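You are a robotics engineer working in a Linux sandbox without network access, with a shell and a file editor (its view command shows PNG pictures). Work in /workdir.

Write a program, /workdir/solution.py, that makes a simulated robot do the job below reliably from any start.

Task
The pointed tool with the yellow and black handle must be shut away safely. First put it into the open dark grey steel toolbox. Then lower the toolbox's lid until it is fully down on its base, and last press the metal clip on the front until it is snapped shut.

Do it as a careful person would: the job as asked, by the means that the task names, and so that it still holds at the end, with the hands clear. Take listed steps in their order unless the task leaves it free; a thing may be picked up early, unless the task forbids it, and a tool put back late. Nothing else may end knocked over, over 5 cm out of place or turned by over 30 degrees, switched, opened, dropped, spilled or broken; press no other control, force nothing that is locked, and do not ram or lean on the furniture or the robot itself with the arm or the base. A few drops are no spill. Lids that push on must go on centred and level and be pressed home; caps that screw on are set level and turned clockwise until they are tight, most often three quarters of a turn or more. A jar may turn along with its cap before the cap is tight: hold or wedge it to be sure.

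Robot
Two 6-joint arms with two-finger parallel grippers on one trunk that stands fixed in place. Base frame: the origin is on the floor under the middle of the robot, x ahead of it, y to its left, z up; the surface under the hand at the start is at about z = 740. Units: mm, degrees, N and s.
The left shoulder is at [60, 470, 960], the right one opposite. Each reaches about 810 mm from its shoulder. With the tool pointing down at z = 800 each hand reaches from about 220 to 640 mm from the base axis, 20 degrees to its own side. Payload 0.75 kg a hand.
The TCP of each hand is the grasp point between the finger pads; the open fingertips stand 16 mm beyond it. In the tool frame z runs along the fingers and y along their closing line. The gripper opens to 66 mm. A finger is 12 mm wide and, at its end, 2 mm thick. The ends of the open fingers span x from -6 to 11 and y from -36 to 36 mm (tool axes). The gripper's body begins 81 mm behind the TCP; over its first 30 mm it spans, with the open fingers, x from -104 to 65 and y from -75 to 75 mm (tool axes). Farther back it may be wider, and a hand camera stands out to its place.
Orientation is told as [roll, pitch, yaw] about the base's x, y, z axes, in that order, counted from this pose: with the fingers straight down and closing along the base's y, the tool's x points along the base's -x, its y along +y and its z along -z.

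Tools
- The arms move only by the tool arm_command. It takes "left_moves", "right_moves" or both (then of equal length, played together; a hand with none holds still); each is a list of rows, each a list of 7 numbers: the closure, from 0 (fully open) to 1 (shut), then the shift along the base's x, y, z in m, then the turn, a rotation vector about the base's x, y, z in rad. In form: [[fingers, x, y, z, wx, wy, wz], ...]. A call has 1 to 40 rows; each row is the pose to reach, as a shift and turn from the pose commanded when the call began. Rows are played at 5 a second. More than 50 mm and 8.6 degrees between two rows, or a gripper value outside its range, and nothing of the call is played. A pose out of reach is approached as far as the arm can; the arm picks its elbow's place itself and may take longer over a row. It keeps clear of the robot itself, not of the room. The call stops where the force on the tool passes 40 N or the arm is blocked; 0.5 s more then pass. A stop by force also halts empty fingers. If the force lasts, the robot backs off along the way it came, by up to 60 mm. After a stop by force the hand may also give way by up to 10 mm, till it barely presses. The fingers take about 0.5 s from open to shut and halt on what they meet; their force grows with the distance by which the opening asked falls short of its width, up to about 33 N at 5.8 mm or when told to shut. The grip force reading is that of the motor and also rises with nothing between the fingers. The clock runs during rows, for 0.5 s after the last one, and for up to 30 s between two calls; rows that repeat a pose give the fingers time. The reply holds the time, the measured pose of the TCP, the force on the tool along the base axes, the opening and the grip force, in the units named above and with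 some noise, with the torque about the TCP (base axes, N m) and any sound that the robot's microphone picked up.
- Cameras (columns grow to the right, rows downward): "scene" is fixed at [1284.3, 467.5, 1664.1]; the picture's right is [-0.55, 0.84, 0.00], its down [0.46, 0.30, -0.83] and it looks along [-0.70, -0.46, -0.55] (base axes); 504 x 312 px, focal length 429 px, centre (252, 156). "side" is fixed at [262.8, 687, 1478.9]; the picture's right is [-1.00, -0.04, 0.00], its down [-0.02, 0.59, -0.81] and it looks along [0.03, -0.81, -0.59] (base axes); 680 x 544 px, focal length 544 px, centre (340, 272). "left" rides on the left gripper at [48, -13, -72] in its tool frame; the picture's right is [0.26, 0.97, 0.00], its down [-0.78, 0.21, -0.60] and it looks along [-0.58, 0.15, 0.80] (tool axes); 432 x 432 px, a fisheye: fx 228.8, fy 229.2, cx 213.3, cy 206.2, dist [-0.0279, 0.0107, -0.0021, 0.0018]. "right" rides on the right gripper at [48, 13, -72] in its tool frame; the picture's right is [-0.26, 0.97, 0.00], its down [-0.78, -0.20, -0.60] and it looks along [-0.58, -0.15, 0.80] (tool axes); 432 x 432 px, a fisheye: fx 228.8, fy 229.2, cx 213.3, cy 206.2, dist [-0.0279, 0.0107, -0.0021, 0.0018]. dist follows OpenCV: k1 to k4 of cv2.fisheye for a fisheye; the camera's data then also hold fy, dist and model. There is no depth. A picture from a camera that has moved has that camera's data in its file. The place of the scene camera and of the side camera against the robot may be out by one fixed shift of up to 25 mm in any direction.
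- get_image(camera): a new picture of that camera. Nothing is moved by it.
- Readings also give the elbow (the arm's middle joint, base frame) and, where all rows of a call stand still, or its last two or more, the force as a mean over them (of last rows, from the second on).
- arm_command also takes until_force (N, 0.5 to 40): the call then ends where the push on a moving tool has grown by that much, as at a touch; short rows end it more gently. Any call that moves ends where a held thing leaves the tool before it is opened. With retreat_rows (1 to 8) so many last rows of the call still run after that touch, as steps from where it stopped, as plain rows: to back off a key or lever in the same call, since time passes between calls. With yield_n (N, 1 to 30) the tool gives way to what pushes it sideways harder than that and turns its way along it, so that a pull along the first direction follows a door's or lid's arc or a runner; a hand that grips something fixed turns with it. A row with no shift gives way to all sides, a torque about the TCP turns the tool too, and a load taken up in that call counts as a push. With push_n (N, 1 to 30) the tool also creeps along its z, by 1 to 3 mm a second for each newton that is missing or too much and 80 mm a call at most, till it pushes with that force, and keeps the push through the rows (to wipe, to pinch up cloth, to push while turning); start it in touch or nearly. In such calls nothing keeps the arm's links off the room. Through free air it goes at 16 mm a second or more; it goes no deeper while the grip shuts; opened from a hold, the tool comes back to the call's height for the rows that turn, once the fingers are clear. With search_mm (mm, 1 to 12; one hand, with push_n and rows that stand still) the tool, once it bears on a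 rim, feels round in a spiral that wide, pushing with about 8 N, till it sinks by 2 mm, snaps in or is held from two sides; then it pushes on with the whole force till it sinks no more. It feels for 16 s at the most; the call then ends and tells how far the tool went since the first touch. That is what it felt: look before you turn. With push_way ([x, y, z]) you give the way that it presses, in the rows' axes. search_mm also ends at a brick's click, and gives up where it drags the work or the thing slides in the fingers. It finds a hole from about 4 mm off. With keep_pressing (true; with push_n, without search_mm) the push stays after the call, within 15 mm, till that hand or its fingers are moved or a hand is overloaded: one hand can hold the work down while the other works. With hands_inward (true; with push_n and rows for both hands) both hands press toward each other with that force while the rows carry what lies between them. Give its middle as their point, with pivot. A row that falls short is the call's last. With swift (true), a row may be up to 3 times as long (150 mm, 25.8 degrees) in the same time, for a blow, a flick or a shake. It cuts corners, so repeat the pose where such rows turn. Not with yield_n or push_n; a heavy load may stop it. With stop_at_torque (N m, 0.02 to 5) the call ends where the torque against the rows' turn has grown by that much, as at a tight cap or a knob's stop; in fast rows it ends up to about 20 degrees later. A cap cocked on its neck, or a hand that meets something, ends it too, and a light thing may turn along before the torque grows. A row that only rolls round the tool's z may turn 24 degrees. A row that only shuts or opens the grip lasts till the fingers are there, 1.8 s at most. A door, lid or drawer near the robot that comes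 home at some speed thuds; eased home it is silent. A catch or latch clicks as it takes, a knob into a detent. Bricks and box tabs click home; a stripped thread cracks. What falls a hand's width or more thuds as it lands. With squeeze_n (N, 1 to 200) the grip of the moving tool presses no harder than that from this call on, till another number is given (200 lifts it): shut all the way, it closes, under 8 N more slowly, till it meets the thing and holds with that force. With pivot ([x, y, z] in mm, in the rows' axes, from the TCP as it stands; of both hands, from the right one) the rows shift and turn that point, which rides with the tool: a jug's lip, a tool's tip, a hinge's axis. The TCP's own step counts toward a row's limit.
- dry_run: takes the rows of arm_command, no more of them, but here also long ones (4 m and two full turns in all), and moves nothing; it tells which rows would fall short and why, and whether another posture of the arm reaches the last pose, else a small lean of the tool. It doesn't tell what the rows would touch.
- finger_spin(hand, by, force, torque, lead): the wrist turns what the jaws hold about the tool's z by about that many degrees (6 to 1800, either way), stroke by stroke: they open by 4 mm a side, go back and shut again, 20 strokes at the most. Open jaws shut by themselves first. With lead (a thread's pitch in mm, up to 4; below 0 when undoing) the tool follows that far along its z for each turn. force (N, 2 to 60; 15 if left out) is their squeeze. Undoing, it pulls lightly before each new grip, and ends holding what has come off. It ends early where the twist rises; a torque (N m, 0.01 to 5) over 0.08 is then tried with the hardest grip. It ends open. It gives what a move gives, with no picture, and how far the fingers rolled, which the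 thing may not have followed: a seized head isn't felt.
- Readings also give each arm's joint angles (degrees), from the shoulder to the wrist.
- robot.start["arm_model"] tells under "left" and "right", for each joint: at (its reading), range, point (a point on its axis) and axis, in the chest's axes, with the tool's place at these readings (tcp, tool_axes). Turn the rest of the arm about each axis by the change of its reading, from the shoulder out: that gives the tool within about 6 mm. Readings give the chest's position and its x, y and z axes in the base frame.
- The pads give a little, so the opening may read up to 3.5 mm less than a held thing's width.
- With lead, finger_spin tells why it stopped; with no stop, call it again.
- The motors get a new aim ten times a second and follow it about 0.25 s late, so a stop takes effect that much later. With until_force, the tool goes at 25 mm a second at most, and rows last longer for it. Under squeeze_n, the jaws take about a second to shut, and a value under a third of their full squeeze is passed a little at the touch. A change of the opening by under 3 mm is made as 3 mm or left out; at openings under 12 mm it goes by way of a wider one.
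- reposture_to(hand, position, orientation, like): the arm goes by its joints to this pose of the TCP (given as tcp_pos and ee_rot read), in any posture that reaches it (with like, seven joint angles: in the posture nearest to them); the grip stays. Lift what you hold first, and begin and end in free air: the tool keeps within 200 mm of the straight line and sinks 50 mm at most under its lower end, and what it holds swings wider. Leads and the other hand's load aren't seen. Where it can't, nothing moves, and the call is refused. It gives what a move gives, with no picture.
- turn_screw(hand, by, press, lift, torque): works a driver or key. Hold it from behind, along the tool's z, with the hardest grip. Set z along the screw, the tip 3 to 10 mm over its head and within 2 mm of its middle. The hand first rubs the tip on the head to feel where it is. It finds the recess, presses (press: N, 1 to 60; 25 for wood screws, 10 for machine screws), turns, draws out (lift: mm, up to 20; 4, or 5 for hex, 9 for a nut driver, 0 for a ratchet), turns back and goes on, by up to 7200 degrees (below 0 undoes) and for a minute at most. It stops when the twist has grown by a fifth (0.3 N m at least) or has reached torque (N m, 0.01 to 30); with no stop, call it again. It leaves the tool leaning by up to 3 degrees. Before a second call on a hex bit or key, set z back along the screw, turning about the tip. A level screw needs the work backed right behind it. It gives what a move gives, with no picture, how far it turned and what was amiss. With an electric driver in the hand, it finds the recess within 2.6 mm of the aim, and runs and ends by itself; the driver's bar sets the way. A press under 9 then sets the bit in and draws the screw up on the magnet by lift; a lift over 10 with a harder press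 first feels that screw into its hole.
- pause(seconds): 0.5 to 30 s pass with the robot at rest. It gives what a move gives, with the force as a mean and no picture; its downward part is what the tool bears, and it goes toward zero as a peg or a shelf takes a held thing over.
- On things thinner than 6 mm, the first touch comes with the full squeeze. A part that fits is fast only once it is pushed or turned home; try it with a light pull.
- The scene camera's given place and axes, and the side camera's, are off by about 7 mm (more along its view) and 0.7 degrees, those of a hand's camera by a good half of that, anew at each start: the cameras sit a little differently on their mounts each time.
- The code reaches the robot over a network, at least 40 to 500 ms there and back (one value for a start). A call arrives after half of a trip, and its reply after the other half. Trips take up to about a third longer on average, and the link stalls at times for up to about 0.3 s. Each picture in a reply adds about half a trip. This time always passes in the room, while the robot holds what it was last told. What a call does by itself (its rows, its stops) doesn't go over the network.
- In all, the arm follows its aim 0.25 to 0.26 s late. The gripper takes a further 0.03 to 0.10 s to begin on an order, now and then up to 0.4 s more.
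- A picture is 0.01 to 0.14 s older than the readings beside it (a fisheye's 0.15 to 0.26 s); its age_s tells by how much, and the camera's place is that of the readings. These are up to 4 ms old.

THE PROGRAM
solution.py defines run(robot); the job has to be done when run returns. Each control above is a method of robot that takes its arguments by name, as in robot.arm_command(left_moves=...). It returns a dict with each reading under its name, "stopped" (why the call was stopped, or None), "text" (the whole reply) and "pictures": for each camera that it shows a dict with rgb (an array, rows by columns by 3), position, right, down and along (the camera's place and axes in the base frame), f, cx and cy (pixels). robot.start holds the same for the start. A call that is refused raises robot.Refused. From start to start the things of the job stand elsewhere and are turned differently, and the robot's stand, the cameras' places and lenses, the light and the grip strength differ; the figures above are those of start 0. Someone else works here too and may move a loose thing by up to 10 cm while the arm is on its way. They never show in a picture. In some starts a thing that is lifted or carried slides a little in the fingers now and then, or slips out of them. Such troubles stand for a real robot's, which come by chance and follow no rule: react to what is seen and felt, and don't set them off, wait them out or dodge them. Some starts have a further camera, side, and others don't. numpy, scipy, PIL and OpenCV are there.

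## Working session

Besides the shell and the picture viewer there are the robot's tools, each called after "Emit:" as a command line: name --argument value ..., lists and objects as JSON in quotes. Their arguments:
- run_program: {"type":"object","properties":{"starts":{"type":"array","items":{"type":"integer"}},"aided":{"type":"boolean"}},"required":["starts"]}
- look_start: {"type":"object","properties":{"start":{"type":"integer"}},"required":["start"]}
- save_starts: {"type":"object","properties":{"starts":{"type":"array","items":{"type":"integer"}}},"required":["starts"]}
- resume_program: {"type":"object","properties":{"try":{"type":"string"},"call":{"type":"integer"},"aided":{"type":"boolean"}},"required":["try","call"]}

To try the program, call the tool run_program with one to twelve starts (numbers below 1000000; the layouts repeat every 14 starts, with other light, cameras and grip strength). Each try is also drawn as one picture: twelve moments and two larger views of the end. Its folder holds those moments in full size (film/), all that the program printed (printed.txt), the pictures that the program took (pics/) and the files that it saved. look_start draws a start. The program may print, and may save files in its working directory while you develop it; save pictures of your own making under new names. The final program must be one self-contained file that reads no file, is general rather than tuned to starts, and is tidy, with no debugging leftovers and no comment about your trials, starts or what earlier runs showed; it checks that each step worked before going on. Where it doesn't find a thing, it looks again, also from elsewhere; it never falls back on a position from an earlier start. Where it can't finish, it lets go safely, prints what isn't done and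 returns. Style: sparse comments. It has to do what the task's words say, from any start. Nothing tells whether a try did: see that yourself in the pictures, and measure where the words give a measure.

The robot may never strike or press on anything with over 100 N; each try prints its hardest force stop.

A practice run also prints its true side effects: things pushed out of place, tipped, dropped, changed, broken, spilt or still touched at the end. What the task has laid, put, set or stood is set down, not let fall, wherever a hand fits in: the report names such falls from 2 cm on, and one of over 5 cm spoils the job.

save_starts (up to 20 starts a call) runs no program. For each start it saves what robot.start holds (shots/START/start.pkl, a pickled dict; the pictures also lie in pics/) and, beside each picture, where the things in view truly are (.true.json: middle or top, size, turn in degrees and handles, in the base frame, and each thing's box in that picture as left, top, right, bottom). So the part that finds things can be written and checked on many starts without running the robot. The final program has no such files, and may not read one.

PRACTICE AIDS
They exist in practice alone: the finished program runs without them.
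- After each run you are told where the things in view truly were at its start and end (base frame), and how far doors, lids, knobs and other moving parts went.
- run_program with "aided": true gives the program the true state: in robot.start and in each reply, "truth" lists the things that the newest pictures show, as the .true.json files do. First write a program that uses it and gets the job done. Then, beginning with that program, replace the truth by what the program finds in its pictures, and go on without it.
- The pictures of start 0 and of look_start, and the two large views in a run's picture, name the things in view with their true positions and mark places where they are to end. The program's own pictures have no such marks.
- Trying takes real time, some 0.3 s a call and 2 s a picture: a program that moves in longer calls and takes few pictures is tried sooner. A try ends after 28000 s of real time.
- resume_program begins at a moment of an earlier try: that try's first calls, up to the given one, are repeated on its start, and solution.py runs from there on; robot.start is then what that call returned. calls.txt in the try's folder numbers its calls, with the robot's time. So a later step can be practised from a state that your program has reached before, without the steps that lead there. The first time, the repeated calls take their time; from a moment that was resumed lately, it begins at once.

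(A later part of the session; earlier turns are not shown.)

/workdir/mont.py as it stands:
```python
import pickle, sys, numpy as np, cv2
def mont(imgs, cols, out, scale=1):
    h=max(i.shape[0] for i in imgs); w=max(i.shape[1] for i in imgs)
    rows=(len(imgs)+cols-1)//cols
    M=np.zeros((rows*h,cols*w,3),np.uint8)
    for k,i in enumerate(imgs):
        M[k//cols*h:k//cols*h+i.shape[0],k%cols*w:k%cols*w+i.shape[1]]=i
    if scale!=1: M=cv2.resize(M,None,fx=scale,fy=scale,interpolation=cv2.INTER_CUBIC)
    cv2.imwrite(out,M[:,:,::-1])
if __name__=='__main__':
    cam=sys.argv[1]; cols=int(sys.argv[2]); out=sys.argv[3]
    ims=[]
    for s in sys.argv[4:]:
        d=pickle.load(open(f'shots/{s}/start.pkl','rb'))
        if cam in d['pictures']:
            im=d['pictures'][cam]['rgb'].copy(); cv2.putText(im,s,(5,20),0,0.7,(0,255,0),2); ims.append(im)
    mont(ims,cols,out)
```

```bash
cd /workdir && cat src/b_view.py
```

```text
# ---------------------------------------------------------------- pictures

class View:
    """A picture with its camera; for a hand camera also the hand's pose and opening."""
    BINS = 12

    def __init__(self, picture, hand=None, mount=(0, 0, 0)):
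        self.rgb = np.asarray(picture["rgb"])
        self.eye = np.array(picture["position"], float)
        self.axes = np.array([picture[k] for k in ("right", "down", "along")], float)
        self.f = np.array([picture["f"], picture.get("fy", picture["f"])])
        self.centre = np.array([picture["cx"], picture["cy"]]) - 0.5
        self.bend = picture["dist"] if picture.get("model") == "fisheye" else None
        self.hand = hand
        if hand is not None:
            self.eye += hand[1] @ mount
        self.size = np.array(self.rgb.shape[1::-1])
        self._edges = {}

    def turn(self, tilt):
        """Turns the hand and its camera about the TCP."""
        p, R, gap = self.hand
        self.eye, self.axes, self.hand = p + tilt @ (self.eye - p), self.axes @ tilt.T, (p, tilt @ R, gap)

    def _stretch(self, angle):
        return 1 + np.polyval([*self.bend[::-1], 0], angle ** 2)

    def pixels(self, points):
        q = (points - self.eye) @ self.axes.T
        if self.bend is None:
            return self.centre + self.f * q[..., :2] / np.maximum(q[..., 2:], 1)
        r = norm(q[..., :2], axis=-1, keepdims=True) + 1e-9
        angle = np.arctan2(r, q[..., 2:])
        return self.centre + self.f * q[..., :2] / r * angle * self._stretch(angle)

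    def rays(self, pixels):
        xy = (np.asarray(pixels, float) - self.centre) / self.f
        r = norm(xy, axis=-1, keepdims=True) + 1e-9
        angle = np.arctan(r) if self.bend is None else r
        if self.bend is not None:
            for _ in range(6):
                angle = r / self._stretch(angle)
        return np.concatenate([xy / r * np.sin(angle), np.cos(angle)], -1) @ self.axes

    def sees(self, points):
        px = self.pixels(points)
        ok = ((px > 2) & (px < self.size - 3)).all(-1)
        if self.hand is not None:
            p, R, gap = self.hand
            ok &= norm((px - self.centre) / self.f, axis=-1) < 0.98
            ok &= ~hidden((points - p) @ R, (self.eye - p) @ R, [faces(c) for c in hand_parts(gap)], 3)
        return ok

    def edges(self, spread=0):
        """Edge strength from 0 to 1 for each direction of the edge's normal."""
        if spread not in self._edges:
            if spread:
                disc = cv2.getStructuringElement(cv2.MORPH_ELLIPSE, (2 * spread + 1,) * 2)
                maps = [cv2.GaussianBlur(cv2.dilate(m, disc), (0, 0), 0.7 * spread) for m in self.edges()]
            else:
                r, g, b = cv2.split(np.log(cv2.GaussianBlur(self.rgb.astype(np.float32), (0, 0), 0.8) + 20))
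                tones = cv2.merge([(r + g + b) / 3, r - g, 0.7 * (g - b)])
                gx, gy = (cv2.Sobel(tones, -1, *d, scale=0.125) for d in ((1, 0), (0, 1)))
                angles = np.arange(self.BINS) * np.pi / self.BINS
                slope = [np.sqrt(cv2.GaussianBlur(((gx * np.cos(a) + gy * np.sin(a)) ** 2).sum(2), (0, 0), 0.7))
                         for a in angles]
                maps = []
                for i, across in enumerate(slope):
                    lengthwise = slope[i - self.BINS // 2]
                    maps.append(np.maximum(across - 1.5 * lengthwise, 0) / (across + 0.025))
            self._edges[spread] = np.array(maps, np.float32)
        return self._edges[spread]

    def trace(self, points, ways):
        """Pixels of edge points, their normals in the picture and the normals' bins."""
        px = self.pixels(points)
        way = self.pixels(points + ways) - px
        angle = np.arctan2(way[..., 0], -way[..., 1])
        bins = np.rint(angle / np.pi * self.BINS).astype(int) % self.BINS
        return px, np.stack([np.cos(angle), np.sin(angle)], -1), bins

    def edge_at(self, px, bins, spread=0):
        at = np.clip(px, 0, self.size - 1.001)
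        x, y = at[..., 0].astype(int), at[..., 1].astype(int)
        u, v = at[..., 0] - x, at[..., 1] - y
        m = self.edges(spread)
        value = ((m[bins, y, x] * (1 - u) + m[bins, y, x + 1] * u) * (1 - v)
                 + (m[bins, y + 1, x] * (1 - u) + m[bins, y + 1, x + 1] * u) * v)
        return value * (at == px).all(-1)

    def match(self, points, ways, spread=0):
        px, _, bins = self.trace(points, ways)
        return self.edge_at(px, bins, spread).mean(-1)


# ---------------------------------------------------------------- finding the toolbox

CELL = 5.0


def displaced(points, ways, pivot, move):
    """Turns by move[3:] about the pivot and shifts by move[:3]; move may be a batch."""
    R = np.swapaxes(rot(move[..., 3:]), -1, -2)
    return (points - pivot) @ R + pivot + move[..., None, :3], ways @ R


def shown_edges(view, box, pivot, move, step):
    back = rot(-move[3:])
    points, ways = box.outline(back @ (view.eye - pivot - move[:3]) + pivot, step)
    points, ways = box.world(points), ways @ box.R.T
    ok = view.sees(displaced(points, ways, pivot, move)[0])
    return points[ok], ways[ok]


def snap(view, points, ways, pivot, move, sigma):
    """Pulls the model's edges onto the picture's."""
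    for reach in (6, 4, 3, 2, 2):
        px, normals, bins = view.trace(*displaced(points, ways, pivot, move))
        steps = np.arange(-reach, reach + 0.1, 0.5)
        found = view.edge_at(px[:, None] + normals[:, None] * steps[:, None], bins[:, None])
        weight = found ** 4 * np.exp(-(steps / reach) ** 2)
        near = np.abs(steps - steps[weight.argmax(1)][:, None]) <= 1.5
        offset = (weight * near) @ steps / ((weight * near).sum(1) + 1e-9)
        trust = (found * near).max(1) ** 2
        nudged = view.pixels(displaced(points, ways, pivot, move + 0.01 * np.diag(sigma))[0])
        J = (((nudged - px) * normals).sum(-1) / 0.01).T
        change = np.zeros(6)
        for _ in range(5):
            w = trust / (1 + ((offset - J @ change) / (0.3 * reach)) ** 2) ** 2 / 2
            change = np.linalg.solve(J.T * w @ J + np.eye(6), J.T * w @ offset - move / sigma)
        move = move + change * sigma
    return move


def fit_box(view, box, pivot, sigma, samples):
    """The displacement, within about sigma, that lays the box model on the picture, and its score."""
    random = np.random.default_rng(0)
    points, ways = shown_edges(view, box, pivot, np.zeros(6), 20)
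    if len(points) < 25:
        return np.zeros(6), 0.0
    moves = np.zeros((1, 6))
    if samples:
        for spread, width, keep in ((6, 1.0, 100), (4, 0.3, 60), (2, 0.15, 40)):
            moves = moves[np.arange(samples) % len(moves)] + random.normal(size=(samples, 6)) * sigma * width
            score = view.match(*displaced(points, ways, pivot, moves), spread) - 0.002 * ((moves / sigma) ** 2).sum(1)
            moves = moves[np.argsort(-score)[:keep]]
        moves = moves[:36:3]
    points, ways = shown_edges(view, box, pivot, moves[0], 10)
    moves = np.array([snap(view, points, ways, pivot, m, sigma) for m in moves])
    score = view.match(*displaced(points, ways, pivot, moves)) - 0.002 * ((moves / sigma) ** 2).sum(1)
    move = moves[score.argmax()]
    points, ways = shown_edges(view, box, pivot, move, 6)
    move = snap(view, points, ways, pivot, move, sigma)
    return move, view.match(*displaced(points, ways, pivot, move))


def search_box(view):
    """The open toolbox anywhere ahead of the robot, from a fixed camera."""
    places = block(np.arange(300, 720, 12), np.arange(-400, 330, 12), (TABLE,))
    guesses = []
    for yaw in rad(np.arange(-75, 76, 4)):
        box = Toolbox(places.mean(0), yaw)
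        points, ways = box.outline(view.eye, 30)
        score = view.match(places[:, None] + points @ box.R.T, ways @ box.R.T, 2)
        guesses.append((score.max(), places[score.argmax()], yaw))
    found = []
    for _, place, yaw in sorted(guesses, key=lambda g: -g[0])[:6]:
        pivot = place + UP * RIM
        move, score = fit_box(view, Toolbox(place, yaw), pivot, np.r_[20, 20, 15, rad([0.8, 0.8, 3])], 300)
        found.append((score, Toolbox(place + move[:3], yaw + move[5])))
    return max(found, key=lambda f: f[0])


def refit_box(view, box, doubt):
    """The box as it lies against this hand's readings, the hand's angular error, and the score."""
    move, score = fit_box(view, box, view.hand[0], np.r_[[doubt] * 3, rad([3.5] * 3)], 2500)
    tilt = rot(-move[3:])
    return Toolbox(box.origin + tilt @ move[:3], box.yaw, box.lid, box.latch), tilt, score


def latch_angle(view, box):
    def score(angle):
        points, ways = along_lines(latch_lines(angle), 3)
        points = box.world(points)
        return view.match(points, ways @ box.R.T, 1)

    return max(np.arange(0.0, 90, 2), key=score)


def floor_room(view, box):
    """For each cell of the box's floor, the distance to the nearest thing that lies there."""
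    xs, ys = np.arange(-HALF_X, HALF_X, CELL), np.arange(-HALF_Y, HALF_Y, CELL)
    cells = block(xs + CELL / 2, ys + CELL / 2, (WALL + 2,))
    shown = view.sees(box.world(cells)) & ~hidden(cells, box.local(view.eye), box.solids(), 1.5)
    px = np.clip(np.rint(view.pixels(box.world(cells))), 0, view.size - 1).astype(int)
    tone = np.log(cv2.GaussianBlur(view.rgb.astype(np.float32), (0, 0), 1.0)[px[:, 1], px[:, 0]] + 20)
    tone -= np.median(tone[shown], axis=0) if shown.any() else 0
    taken = shown & ((tone.mean(1) > 0.45) | (np.ptp(tone, axis=1) > 0.25))
    room = cv2.distanceTransform(np.uint8(~taken).reshape(len(xs), -1), cv2.DIST_L2, 5) * CELL
    return np.where(shown.reshape(room.shape), room, np.minimum(room, 16))


def fit_mount(view):
    """How far the hand's camera sits off its given place (tool axes), from the open fingers' outline."""
    p, R, gap = view.hand
    lines = np.array([[(6.4, 0.4, 16), (-0.6, 0.4, 16)], [(-0.6, 0.4, 16), (-21.1, 5.3, -45.8)],
                      [(6.4, 7.4, 16), (18.3, 20.8, -31.3)]]) + [0, gap / 2, 0]
    points, ways = along_lines(np.vstack([lines, lines * [1, -1, 1]]), 2)
    points, ways = points @ R.T + p, 0.3 * ways @ R.T
    sigma = np.r_[4, 4, 4, rad([0.2] * 3)]
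    moves = np.random.default_rng(0).normal(size=(3000, 6)) * sigma
    moves = moves[np.argsort(-view.match(*displaced(points, ways, view.eye, moves), 2))[:8]]
    moves = np.array([snap(view, points, ways, view.eye, m, sigma) for m in moves])
    score = view.match(*displaced(points, ways, view.eye, moves))
    return -moves[score.argmax(), :3] @ R, score.max()


# ---------------------------------------------------------------- finding the tool

HANDLE_RADIUS, CAP_LENGTH, CAP_SPAN, TIP = 11.5, 18.0, 72.0, 105.0


def yellow_spots(view):
    """Direction and solid angle of each yellow patch."""
    r, g, b = cv2.split(cv2.GaussianBlur(view.rgb.astype(np.float32), (0, 0), 0.7))
    yellow = (np.minimum(r, g) - b - 0.5 * np.abs(r - g)) / (np.maximum(r, g) + 15)
    count, labels, stats, _ = cv2.connectedComponentsWithStats((yellow > 0.19).astype(np.uint8))
    spots = []
    for i in np.flatnonzero(stats[1:, cv2.CC_STAT_AREA] >= 6) + 1:
        ys, xs = np.nonzero(labels == i)
        peak = np.percentile(yellow[ys, xs], 85)
        if peak > 0.26:
            px = np.column_stack([xs, ys])[yellow[ys, xs] > 0.5 * peak]
            rays = view.rays(px)
            areas = norm(np.cross(view.rays(px + [1, 0]) - rays, view.rays(px + [0, 1]) - rays), axis=1)
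            spots.append((unit(areas @ rays), areas.sum()))
    return spots


def cap_look(eye, centre, outward):
    """Direction and solid angle that a cap of the handle shows."""
    across = frame(outward, outward[[1, 2, 0]] * [1, -1, 2] + 0.1)[:, :2]
    turn = np.linspace(0, 2 * np.pi, 32, endpoint=False)
    ring = np.column_stack([np.cos(turn), np.sin(turn)]) @ across.T
    points = centre + np.vstack([ring * HANDLE_RADIUS, outward * CAP_LENGTH / 2]) - eye
    facing = np.vstack([ring * 2 * CAP_LENGTH / len(turn), outward * HANDLE_RADIUS]) * np.pi * HANDLE_RADIUS
    areas = np.maximum(-(facing * points).sum(1), 0) / norm(points, axis=1) ** 3 + 1e-12
    return unit(areas @ unit(points)), areas.sum()


def lying(height, doubt):
    return lambda middle, axis: [(middle[2] - height) / doubt, axis[2] / 0.08]


def near(place, way, doubt, turn):
    return lambda middle, axis: [*(middle - place) / doubt, *np.cross(axis, way) / rad(turn)]


def find_tool(view, prior):
    """The handle that best fits the picture and the prior, as (middle, direction to the tip, cost), or None."""
    grey = cv2.GaussianBlur(view.rgb.astype(np.float32).max(2), (0, 0), 0.7)
    pixel = 1 / view.f[0]
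    spots = [(ray, area, view.eye + ray * np.sqrt(430 / area)) for ray, area in yellow_spots(view)]
    best = None
    for pair in itertools.combinations(spots, 2):
        (ray0, area0, at0), (ray1, area1, at1) = pair
        depth = CAP_SPAN / norm(ray0 - ray1)
        if not (0.06 < area0 / area1 < 16 and 0.3 < norm((at0 + at1) / 2 - view.eye) / depth < 2.5):
            continue
        slack = 0.6 * pixel + 0.6 / depth
        spread = 0.07 + 1.2 * pixel / np.sqrt(min(area0, area1))

        def misfit(x):
            axis = unit(x[3:])
            out = [[10 * (norm(x[3:]) - 1)], prior(x[:3], axis)]
            for (ray, area, _), side in zip(pair, (-1, 1)):
                seen, size = cap_look(view.eye, x[:3] + side * axis * CAP_SPAN / 2, side * axis)
                lack = np.log((np.sqrt(size) + pixel) ** 2 / area) / spread
                # Glare or a finger may take away part of a cap.
                out += [(seen - ray) / slack, [min(lack, np.arcsinh(lack))]]
            return np.concatenate(out)

        way = unit(ray1 - ray0) if norm(at1 - at0) > 130 else unit(at1 - at0)
        fit = least_squares(misfit, np.r_[(at0 + at1) / 2, way], x_scale=[20, 20, 20, 0.3, 0.3, 0.3], max_nfev=25)
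        middle, axis = fit.x[:3], unit(fit.x[3:])
        facing = np.cross(axis, unit(np.cross(view.eye - middle, axis))) * HANDLE_RADIUS
        line = view.pixels(middle + facing + np.array([-36, 36, -16, -8, 0, 8, 16])[:, None] * axis)
        tone = grey[tuple(np.clip(np.rint(line), 0, view.size - 1).astype(int).T[::-1])]
        dark = np.median(tone[2:]) / tone[:2].max()
        cost = 2 * fit.cost + (max(dark - 0.45, 0) / 0.08) ** 2
        if cost < (best[2] if best else 16):
            best = middle, axis * shaft_side(view, middle, axis), cost
    return best


def shaft_side(view, middle, axis):
    """1 if the shaft leaves the handle along axis, -1 if against it."""
    across = unit(np.cross(axis, middle - view.eye))
    scores = []
    for side in (1, -1):
        line = middle + side * np.linspace(52, 84, 12)[:, None] * axis
        scores.append(max(view.match(np.vstack([line + (s - 3) * across, line + (s + 3) * across]), axis)
                          for s in np.arange(-3, 3.1)))
    return 1 if scores[0] >= scores[1] else -1
```

```bash
cd /workdir && cat src/c_arm.py
```

```text
# ---------------------------------------------------------------- the arms

CAMERA_BODY = block((20, 66), (-35, 35), (-112, -58))
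TABLE_TOP = faces(block((-900, 1500), (-1500, 1500), (0, TABLE)))
PLATFORM = faces(block((-400, 185), (-700, 700), (0, 835)))


def skin(gap):
    """Points all over the hand, in the tool frame."""
    parts = hand_parts(gap) + [CAMERA_BODY]
    lines = [pair for corners in parts for pair in itertools.combinations(corners, 2)]
    return np.vstack(parts + [along_lines(lines, 28)[0]])


def clearance(points, solids):
    return min((points @ planes[:, :3].T + planes[:, 3]).max(1).min() for planes in solids)


def over(value, limit, scale):
    return (np.maximum(value - limit, 0) / scale) ** 2


def backed(pose, by):
    return pose[0] - by * pose[1][:, 2], pose[1]


def raised(pose, by):
    return pose[0] + by * UP, pose[1]


class Arm:
    JOINTS = [0, 1, 3, 4, 5, 6]

    def __init__(self, robot, name):
        self.robot, self.name = robot, name
        model = robot.start["arm_model"][name]
        chest = np.array(robot.start["chest position"])
        self.zero, self.limits = rad(model["at"])[self.JOINTS], rad(model["range"])[self.JOINTS]
        self.pivots = np.array(model["point"])[self.JOINTS] + chest
        self.axes = unit(np.array(model["axis"])[self.JOINTS])
        self.zero_pose = np.array(model["tcp"]) + chest, frame(model["tool_axes"][2], model["tool_axes"][0])
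        self.shoulder = self.pivots[1]
        self.side = np.sign(self.shoulder[1])
        self.other = None
        self.box = None  # the toolbox as it lies against this arm's readings
        self.tilt = np.eye(3)  # turns the orientation that is read into the true one
        self.tool = None  # middle and direction of the held tool, in the tool frame
        self.mount, self.mount_score = np.zeros(3), 0.25
        self.heard = ""
        self.read(robot.start)
        self.grip = float(np.clip(1 - self.gap / 66, 0, 1))
        view = View(robot.start["pictures"][name])
        self.camera = (view.eye - self.p) @ self.R, view.axes @ self.R

    def read(self, reply):
        self.p = np.array(reply[self.name + "_tcp_pos"], float)
        self.R = Rotation.from_euler("xyz", reply[self.name + "_ee_rot"], degrees=True).as_matrix() @ DOWN
        self.q = rad(reply[self.name + "_joint angles"])[self.JOINTS]
        self.gap = reply[self.name + "_finger_gap"]

    @property
    def pose(self):
        return self.p, self.R

    def forward(self, q):
        R, shift, pivots, axes = np.eye(3), np.zeros(3), [], []
        for pivot, axis, turn in zip(self.pivots, self.axes, rot(self.axes * (q - self.zero)[:, None])):
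            pivots.append(R @ pivot + shift)
            axes.append(R @ axis)
            shift, R = shift + R @ (pivot - turn @ pivot), R @ turn
        return R @ self.zero_pose[0] + shift, R @ self.zero_pose[1], np.array(pivots), np.array(axes)

    def stretch(self, pose):
        return norm(backed(pose, 200)[0] - self.shoulder)

    def posture(self, pose, q=None):
        """Joint angles for a pose, or None."""
        if self.stretch(pose) > 602:
            return None
        q = np.r_[self.q[0], rad([10, 90]), self.q[3:]] if q is None else q
        for _ in range(50):
            p, R, pivots, axes = self.forward(q)
            miss = np.r_[pose[0] - p, 200 * rotvec(pose[1] @ R.T)]
            if norm(miss) < 2:
                if q[4] < 0:
                    q = np.r_[q[:3], q[3] + np.pi, -q[4], q[5] + np.pi]
                q = (q + np.pi) % (2 * np.pi) - np.pi
                fine = (q > self.limits[:, 0] + 0.03).all() and (q < self.limits[:, 1] - 0.03).all() and q[4] > 0.2
                return q if fine else None
            J = np.vstack([np.cross(axes, p - pivots).T, 200 * axes.T])
            step = np.linalg.solve(J.T @ J + 100 * np.eye(6), J.T @ miss)
            q = q + step * min(1, 0.5 / np.abs(step).max())
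        return None

    def strain(self, pose):
        """A cost that grows toward the end of the reach and toward the joints' limits."""
        q = self.posture(pose)
        if q is None:
            return np.inf
        room = np.degrees(min((q - self.limits[:, 0]).min(), (self.limits[:, 1] - q).min(), q[4] - 0.2))
        return over(self.stretch(pose), 500, 25) + over(25, room, 8)

    def solids(self):
        parts = [corners @ self.R.T + self.p for corners in hand_parts(self.gap) + [CAMERA_BODY]]
        joints = self.forward(self.q)[2][[1, 2, 4]]
        cube = block(*[(-30, 30)] * 3)
        parts += [np.vstack([a + cube, b + cube]) for a, b in zip(joints, joints[1:])]
        return [faces(corners) for corners in parts]

    def route(self, pose):
        """Poses that lead to the given one through free air."""
        goal = None if pose is None else self.posture(pose)
        if goal is None:
            raise Failed(f"the {self.name} arm cannot reach where it has to go")
        solids = [TABLE_TOP, PLATFORM, *self.box.obstacles(), *self.other.solids()]
        points = skin(66 if self.tool is None else self.gap)
        if self.tool is not None:
            points = np.vstack([points, self.tool[0] + np.linspace(-55, TIP, 9)[:, None] * self.tool[1]])
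        shares = np.linspace(0, 1, 17)[1:-1]
        ends = [clearance(points @ R.T + p, solids) for p, R in (self.pose, pose)]
        wanted = np.minimum(45, np.minimum(ends[0] + 150 * shares, ends[1] + 150 * shares[::-1]) - 10)
        turns = [self.forward(self.q + (goal - self.q) * s)[1] for s in shares]
        inward = unit((self.shoulder - (self.p + pose[0]) / 2) * [1, 1, 0])
        best = -25, None
        for lift, draw in sorted(itertools.product((0, 50, 110, 180, -50), (0, 60, 130, -60)), key=norm):
            poses, q, spare = [], self.q, 0
            for s, R, want in zip(shares, turns, wanted):
                p = self.p + (pose[0] - self.p) * s + np.sin(np.pi * s) ** 0.7 * (lift * UP + draw * inward)
                last, q = q, self.posture((p, R), q)
                if q is None or np.abs(q - last).max() > 0.8:
                    break
                poses.append((p, R))
                spare = min(spare, clearance(points @ R.T + p, solids) - want)
            else:
                if spare > best[0] and np.abs(q - goal).max() < 0.8:
                    best = spare, poses + [pose]
                    if spare == 0:
                        break
        if best[1] is None:
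            raise Failed(f"the {self.name} arm finds no free way")
        return best[1]

    def move(self, *poses, grip=None, step=30, rest=2, **options):
        """Goes in straight lines through the poses. Tells whether the call ran to its end.

        Rows are taken from the measured pose, so the lead that the soft joints need is carried over.
        """
        self.grip = self.grip if grip is None else grip
        way = [self.pose]
        for p, R in poses:
            p0, R0 = way[-1]
            turn = rotvec(R @ R0.T)
            n = int(max(norm(p - p0) / step, norm(turn) / rad(7))) + 1
            way += [(p0 + (p - p0) * i / n, rot(turn * i / n) @ R0) for i in range(1, n + 1)]
        way += [way[-1]] * rest
        for first in range(0, len(way) - 1, 40):
            (p0, R0), *part = way[first:first + 41]
            rows = [[self.grip, *((p - p0) / 1000).tolist(), *rotvec(R @ R0.T).tolist()] for p, R in part]
            reply = self.robot.arm_command(**{self.name + "_moves": rows}, **options)
            self.read(reply)
            self.other.read(reply)
            self.heard += " ".join(line for line in reply["text"].splitlines() if line.startswith("heard"))
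            if self.tool is not None and self.gap < 12:
                self.tool = None
                raise Slipped("the tool slipped out of the fingers")
            if reply["stopped"]:
                return False
        return True

    def settle(self, pose, within=3, tries=3):
        for _ in range(tries):
            if norm(self.p - pose[0]) < within and norm(rotvec(pose[1] @ self.R.T)) < rad(within / 2 + 0.5):
                break
            self.move(pose, step=12)
        return norm(self.p - pose[0])

    def go(self, pose, within=4, **options):
        self.move(pose, **options)
        if self.settle(pose, within) > 25:
            raise Failed(f"the {self.name} arm is held up")

    def travel(self, pose, within=10, grip=None):
        for _ in range(3):
            self.move(*self.route(pose), grip=grip, step=36)
            if norm(self.p - pose[0]) < 45:
                return self.go(pose, within) if norm(self.p - pose[0]) > within else None
        raise Failed(f"the {self.name} arm is held up")

    def fingers(self, grip):
        self.move(grip=grip, rest=5)

    def look(self):
        picture = self.robot.get_image(camera=self.name)["pictures"][self.name]
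        view = View(picture)
        self.R = rot(rotvec(view.axes.T @ self.camera[1]))
        self.p = view.eye - self.R @ self.camera[0]
        hand = self.p, self.R, self.gap
        if self.gap > 60 and self.mount_score < 0.6:
            mount, score = fit_mount(View(picture, hand))
            if score > self.mount_score:
                self.mount, self.mount_score = mount, score
        return View(picture, hand, self.mount)

    def sight_box(self, doubt=12, lids=None):
        """Looks, and lays this arm's box on the picture. Gives the view, set right, and whether the box fits."""
        view = self.look()
        guesses = [Toolbox(self.box.origin, self.box.yaw, lid, self.box.latch) for lid in lids or [self.box.lid]]
        box, tilt, score = max((refit_box(view, guess, doubt) for guess in guesses), key=lambda fit: fit[2])
        fits = score > 0.27
        self.box, self.tilt = (box, tilt) if fits else (self.box, np.eye(3))
        self.other.box.lid = self.box.lid
        view.turn(self.tilt)
        return view, fits

    def aim(self, p, R):
        """The pose to ask for, so that the hand stands as given in the box frame."""
        return self.box.world(p), self.tilt.T @ self.box.R @ R

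    def pointing_at(self, target, back, rise=0, side=None):
        """Cost and pose for aiming the fingers at a point from above, leaning as the reach needs."""
        outward = unit((target - self.shoulder) * [1, 1, 0])
        upright = frame(-UP, -outward if side is None else side)
        options = []
        for lean in range(0, 61, 10):
            pose = backed((target, rot(np.cross(outward, UP) * rad(lean)) @ upright), back)
            options.append(((lean / 15) ** 2, [pose, raised(pose, rise)], pose))
        return self.easiest(options)

    def easiest(self, options):
        """Of options (cost, poses, choice), the least sum of cost and strain, and its choice."""
        best = np.inf, None
        for cost, poses, choice in sorted(options, key=lambda option: option[0]):
            if cost + over(max(map(self.stretch, poses)), 500, 25) < best[0]:
                cost += max(map(self.strain, poses))
                if cost < best[0]:
                    best = cost, choice
        return best

    def check_hold(self):
        """Measures how the tool lies in the fingers."""
        view = self.look()
        middle, axis = self.tool
        seen = find_tool(view, near(self.p + self.R @ middle, self.R @ axis, 20, 15))
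        if seen is not None:
            self.tool = (seen[0] - self.p) @ self.R, seen[1] @ self.R * np.sign(seen[1] @ self.R @ axis)

    def grasp(self, middle, axis):
        self.fingers(1.0)
        if 16 < self.gap < 27:
            self.tool = (middle - self.p) @ self.R * [1, 0, 1], axis @ self.R
        return self.tool is not None

    def release(self, grip):
        self.tool = None
        self.fingers(grip)
```

```bash
cd /workdir && cat src/d_job.py; cat dbg.py
```

```text
# ---------------------------------------------------------------- the job

MEETING = np.array([390.0, 90.0, 985.0])
LID_GRIP = -195.0


def clear_of_rim(pose):
    return backed(raised(pose, 80), 85)


def lid_pose(angle, lean, out=194, up=24):
    """Open fingers around the lid's front edge, in the box frame."""
    lean = rad(np.interp(angle, [20, 45, LID_OPEN], [0, 5, lean]))
    dip = rad(angle + np.interp(angle, [0, 45], [10, 0]))
    z = np.array([np.cos(lean) * np.cos(dip), np.sin(lean), -np.cos(lean) * np.sin(dip)])
    return on_lid(out, LID_GRIP, up, angle), frame(z, -LEFT)


def rim_pose(depth, height):
    """The lower fingertip so far behind the box's front and so high over its rim, in the box frame."""
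    R = lid_pose(0, 0)[1]
    tip = np.array([depth - HALF_X, LID_GRIP, RIM + height])
    return tip - 16 * R[:, 2] + 33 * R[:, 1] * np.sign(R[2, 1]), R


def latch_pose(angle, stance, out=78, front=14):
    """The fingertips on the clip's outer face, in the box frame."""
    swing, steep = stance
    dip = rad(np.interp(angle, [0, 70], [45, steep]))
    R = rot(UP * rad(swing)) @ frame([np.cos(dip), 0, -np.sin(dip)], -AHEAD)
    return on_latch(out, 0, front, angle) - 16 * R[:, 2], R


class Job:
    def __init__(self, robot):
        self.robot = robot
        self.arms = self.left, self.right = Arm(robot, "left"), Arm(robot, "right")
        self.left.other, self.right.other = self.right, self.left
        self.fixed = [name for name in robot.start["pictures"] if name not in ("left", "right")]
        self.room = None
        self.picked_at = None

    def fixed_view(self, name):
        return View(self.robot.get_image(camera=name)["pictures"][name])

    @staticmethod
    def rest_pose(arm):
        return np.array([310.0, 400.0 * arm.side, 1060.0]), DOWN

    def park(self, arm):
        arm.travel(self.rest_pose(arm), within=40, grip=0.0)

    # ---- the box

    def find_box(self):
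        views = [View(self.robot.start["pictures"][name]) for name in self.fixed]
        for shift in (100, 100, None):
            score, box = max((search_box(view) for view in views), key=lambda found: found[0])
            if score > 0.25:
                break
            if shift is None:
                raise Failed("the open toolbox is nowhere to be seen")
            for arm in self.arms:
                arm.move((arm.p + shift * arm.side * LEFT, arm.R))
            views = [self.fixed_view(name) for name in self.fixed] + [arm.look() for arm in self.arms]
        for arm in self.arms:
            arm.box = Toolbox([*box.origin[:2], TABLE], box.yaw)
        for arm in self.arms:
            arm.sight_box(20)

    def face_box(self, arm, pose_of, lids=None, **options):
        """Goes to a pose near the box and measures the box from there, from farther back if need be."""
        for back in (0, 50, 110):
            arm.travel(backed(pose_of(), back), **options)
            view, fits = arm.sight_box(12 + back / 5, lids)
            if fits:
                return view
        raise Failed("the toolbox does not show where it should")

    def look_inside(self):
        arm = self.right
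        return self.face_box(arm, lambda: arm.pointing_at(arm.box.world([10, -120, 0]), 280, 0, -arm.box.R[:, 1])[1])

    # ---- the tool

    def viewpoints(self):
        for name in self.fixed:
            yield self.fixed_view(name)
        for arm, x, y in ((self.left, 400, 230), (self.left, 330, 60), (self.left, 480, 420), (self.right, 340, -400)):
            pose = arm.pointing_at(np.array([x, y, TABLE]), 300)[1]
            if pose is not None:
                arm.travel(pose, within=40, grip=0.0)
                yield arm.look()

    @staticmethod
    def plan_grasp(arm, middle, axis):
        axis = unit(axis * [1, 1, 0])
        solids = [PLATFORM, *arm.box.obstacles()]
        points = skin(52)
        body = points[points[:, 2] < -40]
        options = []
        for side, roll, pitch in itertools.product((1, -1), (0, -8, 8, -16, 16, -25, 25), range(-40, 41, 10)):
            R = rot(axis * rad(roll)) @ astride(side * axis, -UP) @ rot(LEFT * rad(pitch))
            p = middle + 19 * side * axis - 7 * R[:, 2]
            room = min(clearance(points @ R.T + p, solids), (body @ R[2]).min() + 19)
            turn = norm(rotvec(R @ arm.R.T))
            if room > 0:
                cost = (roll / 7) ** 2 + (pitch / 14) ** 2 + over(30, room, 6) + 0.6 * turn
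                pose = p, arm.tilt.T @ R
                options.append((cost, [pose, backed(pose, 130)], pose))
        return arm.easiest(options)

    def pick(self, middle, axis):
        """Closes in on the tool, looking at each height, and lifts it. Tells whether a hand holds it."""
        arm = min(self.arms, key=lambda a: self.plan_grasp(a, middle, axis)[0] + 2 * (a is self.left))
        if norm(arm.other.p - middle) < 300:
            self.park(arm.other)
        stand_off = 130
        for _ in range(9):
            pose = self.plan_grasp(arm, middle, axis)[1]
            if pose is None:
                break
            if stand_off == 130:
                arm.travel(backed(pose, stand_off), grip=0.0)
                view = arm.sight_box()[0]
            else:
                arm.go(backed(pose, stand_off), within=3, grip=0.2, step=20 if stand_off else 10)
                view = arm.look()
                view.turn(arm.tilt)
            seen = find_tool(view, lying(TABLE + 12, 14))
            if seen is None and stand_off == 130:
                break
            moved = np.inf if seen is None else norm(seen[0] - middle) + 100 * norm(np.cross(seen[1], axis))
            middle, axis = (middle, axis) if seen is None else seen[:2]
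            if moved > 45:
                if stand_off < 130:
                    arm.move(backed(arm.pose, 90 - stand_off))
                stand_off = 130
            elif stand_off:
                stand_off = 45 if stand_off == 130 else 0
            elif (np.abs((middle - arm.p) @ view.hand[1] - [-19, 0, 7]) < [9, 8, 4]).all():
                if arm.grasp(middle, arm.tilt.T @ axis):
                    self.picked_at = arm, arm.pose
                    arm.move(backed(arm.pose, 40), raised(backed(arm.pose, 40), 50), step=20)
                    arm.check_hold()
                    return True
                arm.release(0.2)
                arm.move(backed(arm.pose, 90))
                stand_off = 130
        if stand_off < 130:
            arm.move(backed(arm.pose, 90))
        return False

    def hand_over(self):
        giver, taker = self.left, self.right
        middle, axis = giver.tool
        free_end = axis * np.sign(middle @ axis)
        giver.travel((MEETING, astride(AHEAD, -LEFT) @ astride(free_end, UP).T))
        giver.check_hold()
        middle, axis = giver.p + giver.R @ giver.tool[0], giver.R @ giver.tool[1]
        held = (giver.p - middle) @ axis
        offset = held - np.copysign(40, held)
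        for stand_off in (120, 50, 0, 0, 0):
            R = astride(axis * np.sign(axis[0]), -giver.R[:, 2])
            pose = backed((middle + offset * axis, R), stand_off + 5)
            if stand_off == 120:
                taker.travel(pose, grip=0.0)
            else:
                taker.go(pose, within=3, step=20 if stand_off else 10)
            seen = find_tool(taker.look(), near(middle, axis, 10 + stand_off / 6, 8))
            if giver.gap < 12:
                giver.tool = None
                raise Slipped("the tool slipped out of the fingers")
            if seen is not None:
                middle, axis = seen[0], seen[1] * np.sign(seen[1] @ axis)
            elif stand_off:
                taker.move(backed(taker.pose, 60))
                return False
            if not stand_off and norm((middle + offset * axis - taker.p) @ taker.R - [0, 0, 5]) < 6:
                break
        if not taker.grasp(middle, axis):
            taker.release(0.0)
            taker.move(backed(taker.pose, 100))
            return False
        giver.release(0.0)
        giver.move(backed(giver.pose, 100), step=20)
        taker.check_hold()
        return True

    def plan_place(self):
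        """Where and how the right hand can lay the tool on the box's floor, in the box frame."""
        arm = self.right
        middle, axis = arm.tool
        lengths = np.linspace(-45, TIP, 16)
        tool, radii = middle + lengths[:, None] * axis, np.where(lengths < 50, HANDLE_RADIUS, 3)
        hand = skin(38)
        now = arm.box.R.T @ arm.tilt @ arm.R
        shifts = block(np.arange(-60, 81, 5), np.arange(-180, 181, 10), (0,))
        limits = np.array(self.room.shape) - 1

        def floor(points):
            cells = np.clip(((points[..., :2] + [HALF_X, HALF_Y]) / CELL).astype(int), 0, limits)
            return self.room[cells[..., 0], cells[..., 1]]

        def walls(points):
            return ([HALF_X - WALL, HALF_Y - WALL] - np.abs(points[..., :2])).min(-1)

        options = []
        for side, yaw, roll in itertools.product((1, -1), (0, -15, 15), range(-24, 25, 8)):
            way = rot(UP * rad(yaw)) @ LEFT * side
            R = rot(way * rad(roll)) @ astride(way, -UP) @ astride(axis, UP).T
            places = shifts + UP * (WALL + 12 - (R @ middle)[2])
            parts = hand @ R.T
            height = parts[:, 2] + places[0, 2]
            laid, low, inside = (places[:, None] + v for v in (tool @ R.T, parts[height < 55], parts[height < RIM + 15]))
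            to_lid = HALF_X - places[:, 0] - (parts[:, 0] - 0.25 * np.maximum(height - RIM, 0)).max()
            room = np.minimum.reduce([walls(inside).min(1), (walls(laid) - radii).min(1), to_lid])
            cost = (over(22, room, 5) + over(12, (floor(laid) - radii).min(1), 5) + over(12, floor(low).min(1), 5)
                    + (roll / 18) ** 2 + (yaw / 25) ** 2 + 2.5 * (1 - now[:, 0] @ R[:, 0]))
            reach = norm(arm.box.world(places - 200 * R[:, 2]) - arm.shoulder, axis=1)
            for i in np.argsort(cost + over(reach, 500, 25))[:6]:
                pose = arm.aim(places[i], R)
                if room[i] > 0:
                    options.append((cost[i], [pose, clear_of_rim(pose)], (places[i], R)))
        place = arm.easiest(options)[1]
        if place is None:
            raise Failed("the hand finds no room in the toolbox")
        return place

    def put_down(self):
        arm = self.right
        place = self.plan_place()
        self.face_box(arm, lambda: clear_of_rim(arm.aim(*place)))
        arm.check_hold()
        place = self.plan_place()
        if norm(rotvec(arm.aim(*place)[1] @ arm.R.T)) > 0.5:
            self.face_box(arm, lambda: clear_of_rim(arm.aim(*place)))
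        arm.go(clear_of_rim(arm.aim(*place)))
        arm.go(raised(arm.aim(*place), 75), step=15)
        arm.sight_box(6)
        arm.go(raised(arm.aim(*place), 25), step=12)
        pose = raised(arm.aim(*place), -3)
        arm.move(pose, step=6)
        arm.settle(pose, within=5, tries=1)
        arm.release(0.45)
        arm.move(raised(arm.pose, 30), step=10, rest=0)
        arm.move(raised(arm.aim(*place), 85), clear_of_rim(arm.aim(*place)), step=20)

    def tool_is_in(self, view):
        box = self.right.box
        seen = find_tool(view, lying(box.origin[2] + 22, 18))
        if seen is None:
            return False
        ends = box.local([seen[0] - 40 * seen[1], seen[0] + 40 * seen[1]])
        return (np.abs(ends) < [HALF_X, HALF_Y, RIM - 40]).all()

    def fetch(self):
        for view in self.viewpoints():
            seen = find_tool(view, lying(TABLE + 12, 14))
            if seen is not None and self.pick(*seen[:2]):
                return
        raise Failed("the tool could not be found and picked up")

    def stow_tool(self):
        for attempt in range(5):
            view = self.look_inside()
            if self.tool_is_in(view):
                return
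            if attempt == 4:
                break
            self.room = floor_room(view, self.right.box)
            try:
                self.fetch()
                if self.left.tool is not None and not any(self.hand_over() for _ in range(3)):
                    raise Failed("the tool could not be passed from hand to hand")
                self.put_down()
            except Slipped:
                for arm in self.arms:
                    arm.release(0.3)
                    arm.move(raised(backed(arm.pose, 0), max(980 - arm.p[2], 20)))
            self.park(self.left)
        raise Failed("the tool does not show in the toolbox")

    # ---- the lid

    def lower_lid(self):
        arm = self.right

        def ready(lean):
            return backed(arm.aim(*lid_pose(arm.box.lid, lean, 204, 20)), 65)

        lean = arm.easiest([((a / 35) ** 2, [ready(a)], a) for a in range(25, 81, 5)])[1]
        if lean is None:
            raise Failed("the lid is out of reach")
        self.face_box(arm, lambda: (ready(lean)[0] + arm.box.R @ [-70, -25, 15], ready(lean)[1]), grip=0.0)
        arm.go(ready(lean), within=3, step=20)
        arm.sight_box(6)
        arm.go(ready(lean), within=3, step=10)
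        arm.go(arm.aim(*lid_pose(arm.box.lid, lean)), within=6, step=10)
        for start, end in ((arm.box.lid, 60), (60, 30), (30, 12)):
            poses = [arm.aim(*lid_pose(a, lean)) for a in np.linspace(start, end, int((start - end) / 2.5) + 2)[1:]]
            if not arm.move(*poses):
                arm.go(poses[-1], within=10, step=10)
        arm.sight_box(lids=[5, 8, 11, 14])
        arm.go(arm.aim(*rim_pose(28, 16)), within=4, step=4)
        arm.move(*(arm.aim(*rim_pose(*at)) for at in ((28, -2), (0, -6), (-10, -6), (-30, -3))), step=3)
        arm.move(backed(raised(arm.pose, 25), 20))
        arm.sight_box(lids=[0, 4, 10, 30, 60, LID_OPEN])

    # ---- the clip

    @staticmethod
    def plan_hold(arm):
        return arm.pointing_at(arm.box.world(on_lid(140, 165 * arm.side, 55, 0)), 16, 40)

    @staticmethod
    def plan_clip(arm):
        options = []
        for stance in itertools.product((0, -15, 15, -30, 30), (64, 70, 76)):
            p, R = arm.aim(*latch_pose(85, stance, 110))
            room = clearance(skin(10) @ R.T + p, [PLATFORM])
            cost = (stance[0] / 15) ** 2 + ((stance[1] - 64) / 8) ** 2 + over(25, room, 6)
            options.append((cost, [(p, R), arm.aim(*latch_pose(0, stance))], stance))
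        return arm.easiest(options)

    def hold_lid(self, arm):
        self.face_box(arm, lambda: backed(raised(self.plan_hold(arm)[1], 40), 50), grip=0.0)
        arm.go(raised(self.plan_hold(arm)[1], 15), within=6, grip=1.0, step=15)
        arm.move(rest=3, push_n=15, push_way=[0, 0, -1], keep_pressing=True)

    def snap_clip(self):
        arm = min(self.arms, key=lambda a: self.plan_clip(a)[0] + 0.15 * self.plan_hold(a.other)[0])
        swing = self.plan_clip(arm)[1]
        self.hold_lid(arm.other)

        def below():
            return arm.aim(*latch_pose(85, swing, 110))

        view = self.face_box(arm, lambda: backed(below(), 90), grip=0.0)
        print("latch", arm.name, swing, latch_angle(view, arm.box))
        arm.go(below(), within=4, grip=0.85, step=15)
        arm.heard = ""
        for start, end in ((82, 40), (40, 12), (12, 0)):
            arm.move(*(arm.aim(*latch_pose(a, swing)) for a in np.linspace(start, end, (start - end) // 4 + 2)), step=10)
        for _ in range(12):
            if "click" in arm.heard or not arm.move((arm.p + 4 * arm.box.R[:, 0], arm.R), step=3):
                break
        arm.move(backed(arm.aim(*latch_pose(0, swing, 78, 60)), 50), step=15)
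        arm.fingers(0.0)
        view = arm.sight_box()[0]
        print("latch", arm.heard, latch_angle(view, arm.box))
        for a in self.arms:
            a.box.latch = 0
        arm.other.move(raised(arm.other.pose, 90), step=20)


def run(robot):
    job = Job(robot)
    job.find_box()
    job.stow_tool()
    job.lower_lid()
    job.snap_clip()


# ---- development shim
import time as _time
np.set_printoptions(suppress=True, linewidth=200, precision=1)
_LOG = open('log.txt', 'w')
def log(*a):
    print(*a, file=_LOG, flush=True)
_T = {}
class _Spy:
    def __init__(s, r): s.r = r; s.start = r.start; s.Refused = r.Refused; s.n = 0; s.t = 0
    def __getattr__(s, k):
        f = getattr(s.r, k)
        def g(**kw):
            r = f(**kw); s.n += 1; s.t = r.get('time_s', s.t)
            tr = r.get('truth') or []
            for t in (tr if isinstance(tr, list) else tr['things']): _T[t['name']] = t
            if r['stopped']: log('   STOP', s.n, r['stopped'][:130])
            for l in r['text'].splitlines():
                if l.startswith('heard'): log('   HEARD', s.n, l)
            return r
        return g
def _wrap(cls, name, after):
    f = getattr(cls, name)
    def g(*a, **k):
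        r = f(*a, **k); after(r, *a, **k); return r
    setattr(cls, name, g)
def _mv(r, s, *poses, **k):
    e = (s.p - poses[-1][0]) if poses else np.zeros(3)
    log(f' {s.robot.n} {s.name[0]} t{s.robot.t:.0f} p{s.p.round()} err{(e @ s.box.R).round()} gap{s.gap:.0f} F{(s.F @ s.box.R).round()} st{s.stretch(s.pose):.0f} q{np.degrees(s.q).round()}')
def _rd(r, s, reply): s.F = np.array(reply[s.name + '_contact_force'])
_wrap(Arm, 'read', _rd); _wrap(Arm, 'move', _mv)
_refit = refit_box
_S = []
def refit_box(view, box, doubt):
    r = _refit(view, box, doubt); _S.append((box.lid, round(r[2], 2))); return r
def _sb(r, s, *a, **k):
    log(f'  BOX {s.robot.n} {s.name} {s.box.origin.round()} yaw {np.degrees(s.box.yaw):.1f} tilt {np.degrees(rotvec(s.tilt))} {_S} mount {s.mount} {s.mount_score:.2f}'); _S.clear()
    v = r[0]; im = (255 * (cv2.resize(v.rgb, None, fx=2, fy=2) / 255.) ** .7).astype(np.uint8)
    P = shown_edges(v, s.box, s.p, np.zeros(6), 5)[0]
    for u in (v.pixels(P) + .5) * 2 - .5: cv2.circle(im, (int(round(u[0])), int(round(u[1]))), 1, (0, 255, 0), -1)
    cv2.putText(im, f'{s.robot.n} {s.name}', (5, 30), 0, 1, (0, 255, 0), 2)
    cv2.imwrite(f'fit_{s.robot.n:03d}_{s.name}.jpg', im[:, :, ::-1])
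    import pickle; pickle.dump((v.rgb, v.eye, v.axes, v.f, v.centre, v.bend, v.hand, s.box.origin, s.box.yaw, s.box.lid, s.box.latch), open(f'fit_{s.robot.n:03d}_{s.name}.pkl', 'wb'))
_wrap(Arm, 'sight_box', _sb)
_ft = find_tool
def find_tool(view, prior):
    r = _ft(view, prior)
    log('  TOOL', None if r is None else (r[0].round(), (100 * r[1]).round(), round(r[2], 1), '' if view.hand is None else (r[0] - view.hand[0]) @ view.hand[1]))
    return r
for _n in ('pick', 'hand_over', 'put_down', 'stow_tool', 'lower_lid', 'hold_lid', 'snap_clip', 'tool_is_in'):
    _wrap(Job, _n, lambda r, *a, _n=_n, **k: log('==', _n, r))
def _pp(r, s):
    log('  PLACE', r[0], 'z', r[1][:, 2] * 100, 'x', r[1][:, 0] * 100, 'tool', s.right.tool)
    cv2.imwrite('room.png', cv2.resize(np.clip(s.room * 8, 0, 255).astype(np.uint8), None, fx=6, fy=6, interpolation=0))
_wrap(Job, 'plan_place', _pp)
_run = run
def run(robot):
    t = _time.process_time()
    try: _run(_Spy(robot))
    except Exception:
        import traceback; log(traceback.format_exc()); print(traceback.format_exc()[-300:])
    log('cpu', _time.process_time() - t)
```

```bash
cd /workdir && cat dev.py; cat t11.py; cat fake.py; ls runs; ls runs/008_start0 | head -60
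```

```text
import glob,pickle,json,os,time,sys
from mont import mont
for _f in sorted(glob.glob('/workdir/src/*.py')): exec(compile(open(_f).read(),_f,'exec'))
np.set_printoptions(suppress=True,linewidth=200,precision=1)
from lib import load,loadpic
def true_box(th,**k):
    t=th['steel toolbox']; return Toolbox([*t['centre'][:2],740],rad(t['yaw']+90),**k)
def handof(d,h): return (np.array(d[h+'_tcp_pos']),Rotation.from_euler('xyz',d[h+'_ee_rot'],degrees=True).as_matrix()@DOWN,d[h+'_finger_gap'])
def canvas(view,k=2): return (255*(cv2.resize(view.rgb,None,fx=k,fy=k,interpolation=cv2.INTER_CUBIC)/255.)**.7).astype(np.uint8)
def dots(im,view,P,k=2,col=(0,255,0),r=1):
    U=(view.pixels(P)+.5)*k-.5
    for u in U:
        if abs(u).max()<5000: cv2.circle(im,tuple(int(round(x)) for x in u),r,col,-1)
    return U
def runview(png,gap=66):
    p=loadpic(png); hand=None
    if p.get('model')=='fisheye':
        s=1 if 'right' in os.path.basename(png) else -1
        A=np.array([p['right'],p['down'],p['along']])
        T=np.array([[-.26*s,.966,0],[-.78,-.205*s,-.595],[-.575,-.154*s,.804]])
        R=Rotation.from_matrix(A.T@T).as_matrix(); hand=(p['position']-R@[48,13*s,-72],R,gap)
    return View(p,hand)
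def overlay(view,box,pivot,move,k=2,step=5,crop=True):
    im=canvas(view,k); P,Wy=shown_edges(view,box,pivot,move,step)
    U=dots(im,view,displaced(P,Wy,pivot,move)[0],k,r=1)
    if view.hand is not None:
        for c in hand_parts(view.hand[2])[3:]: dots(im,view,c@view.hand[1].T+view.hand[0],k,(255,0,255),3)
    elif crop:
        lo=np.maximum(U.min(0)-30,0).astype(int); hi=(U.max(0)+30).astype(int); im=im[lo[1]:hi[1],lo[0]:hi[0]]
    return im
def fitview(f):
    rgb,eye,axes,f_,centre,bend,hand,o,yaw,lid,latch=pickle.load(open(f,'rb'))
    v=View.__new__(View); v.rgb,v.eye,v.axes,v.f,v.centre,v.bend,v.hand=rgb,eye,axes,f_,centre,bend,hand; v.size=np.array(rgb.shape[1::-1]); v._edges={}
    return v,Toolbox(o,yaw,lid,latch)
from dev import *
ims=[]
lines = np.array([[(6.4, 0.4, 16), (-0.6, 0.4, 16)], [(-0.6, 0.4, 16), (-21.1, 5.3, -45.8)],[(6.4, 7.4, 16), (18.3, 20.8, -31.3)]]) + [0, 33, 0]
P=along_lines(np.vstack([lines, lines * [1, -1, 1]]), 2)[0]
for n in ('008','091'):
    v,b=fitview(f'runs/008_start0/fit_{n}_left.pkl'); im=canvas(v,4); p,R,_=v.hand
    base=v.eye-R@({'008':[.6,1.8,-4.7],'091':[2.2,-.3,-11.2]}[n])
    for m,col in (([.6,1.8,-4.7],(0,255,0)),([2.2,-.3,-11.2],(255,0,255))):
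        v.eye=base+R@m; dots(im,v,P@R.T+p,4,col,2)
    ims.append(im[450:1728])
mont(ims,1,'v/a.png',.7)
# kinematic dry test: perfect arms, pictures are not rendered
from dev import *
s=int(sys.argv[1]); d=load(s)
class R: start=d; Refused=Exception
job=Job(R); box=true_box(d['th'])
for a in job.arms: a.box=true_box(d['th'])
def tp(a,pose,tag):
    t=time.time()
    try: w=a.route(pose)
    except Failed as e: print('  ',tag,'FAILED',e); w=None
    a.q=a.posture(pose); a.p,a.R=pose
    print(f'  {tag} {a.name[0]} p{a.p.round()} z{(100*a.R[:,2]@box.R).round()} st{a.stretch(pose):.0f} q{np.degrees(a.q).round()} {time.time()-t:.1f}s')
L,Rr=job.arms
tp(Rr,Rr.pointing_at(box.world([10,-120,0]),280,0,-box.R[:,1])[1],'survey')
t=d['th']['punch-down tool']; y=rad(t['yaw']); ax=np.array([np.cos(y),np.sin(y),0]); m=np.array(t['centre'])-30*ax
c,pose=job.plan_grasp(L,m,ax); print('  grasp cost',c,job.plan_grasp(Rr,m,ax)[0]); tp(L,backed(pose,130),'hover')
L.tool=((m-pose[0])@pose[1],ax@pose[1]); L.gap=21; tp(L,backed(pose,90),'lift')
fe=L.tool[1]*np.sign(L.tool[0]@L.tool[1]); tp(L,(MEETING,astride(AHEAD,-LEFT)@astride(fe,UP).T),'meet')
m,ax=L.p+L.R@L.tool[0],L.R@L.tool[1]; h=(L.p-m)@ax; R_=astride(ax*np.sign(ax[0]),-L.R[:,2]); pose=backed((m+(h-np.copysign(40,h))*ax,R_),5)
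tp(Rr,backed(pose,120),'take'); Rr.p=pose[0]; Rr.q=Rr.posture(pose); Rr.tool=((m-pose[0])@R_,ax@R_); Rr.gap=21; L.tool=None; L.gap=66; L.p=backed(L.pose,100)[0]; L.q=L.posture(L.pose)
taken=np.zeros((42,92),bool)
for x0,x1,y0,y1 in ((-42,8,-115,-35),(-44,-28,-182,-132),(-85,-63,-150,40),(-43,71,-15,55),(-40,60,74,200)): taken[int((x0+105)/5):int((x1+105)/5)+1,int((y0+230)/5):int((y1+230)/5)+1]=1
job.room=cv2.distanceTransform(np.uint8(~taken),cv2.DIST_L2,5)*5; t=time.time(); pl=job.plan_place(); print('  place',pl[0],100*pl[1][:,0],round(time.time()-t,1))
tp(Rr,clear_of_rim(Rr.aim(*pl)),'over'); Rr.tool=None; Rr.gap=66; tp(L,job.rest_pose(L),'park')
ready=lambda l:backed(Rr.aim(*lid_pose(105,l,204,20)),65)
lean=Rr.easiest([((a / 35) ** 2, [ready(a)], a) for a in range(25, 81, 5)])[1]; r=ready(lean); tp(Rr,(r[0]+box.R@[-70,-25,15],r[1]),f'lid{lean}')
print('  arc st',round(Rr.stretch(r)),[round(Rr.stretch(Rr.aim(*lid_pose(a,lean)))) for a in (105,90,75,60,45,30,12)])
print('  arc strain',[round(Rr.strain(Rr.aim(*lid_pose(a,lean))),1) for a in (105,90,75,60,45,30,12)],Rr.strain(Rr.aim(*rim_pose(-30,-3))))
for a in job.arms: a.box.lid=0
pose=backed(raised(Rr.aim(*rim_pose(-30,-3)),25),20); Rr.p,Rr.R=pose; Rr.q=Rr.posture(pose)
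arm = min(job.arms, key=lambda a: job.plan_clip(a)[0] + 0.15 * job.plan_hold(a.other)[0]); sw=job.plan_clip(arm)[1]; o=arm.other
h=job.plan_hold(o)[1]; tp(o,backed(raised(h,40),50),'hold'); o.p=h[0]; o.q=o.posture(o.pose); print('  hold st',o.stretch(o.pose))
b=arm.aim(*latch_pose(85,sw,110,14)); tp(arm,backed(b,90),f'latch{sw}'); print('  latch st',[round(arm.stretch(arm.aim(*latch_pose(a,sw)))) for a in (80,40,0)],'platform',clearance(skin(10)@b[1].T+b[0],[PLATFORM]))
002_start0
003_start1
004_start0
005_start13
006_start10
006_start4
007_start0
008_start0
calls.txt
film
film.png
fit_001_left.jpg
fit_001_left.pkl
fit_002_right.jpg
fit_002_right.pkl
fit_004_right.jpg
fit_004_right.pkl
fit_008_left.jpg
fit_008_left.pkl
fit_049_left.jpg
fit_049_left.pkl
fit_091_left.jpg
fit_091_left.pkl
fit_120_right.jpg
fit_120_right.pkl
fit_126_right.jpg
fit_126_right.pkl
fit_136_right.jpg
fit_136_right.pkl
fit_138_right.jpg
fit_138_right.pkl
fit_140_right.jpg
fit_140_right.pkl
fit_150_right.jpg
fit_150_right.pkl
fit_155_right.jpg
fit_155_right.pkl
fit_157_right.jpg
fit_157_right.pkl
fit_162_left.jpg
fit_162_left.pkl
fit_182_left.jpg
fit_182_left.pkl
log.txt
pics
printed.txt
room.png
solution.py
```

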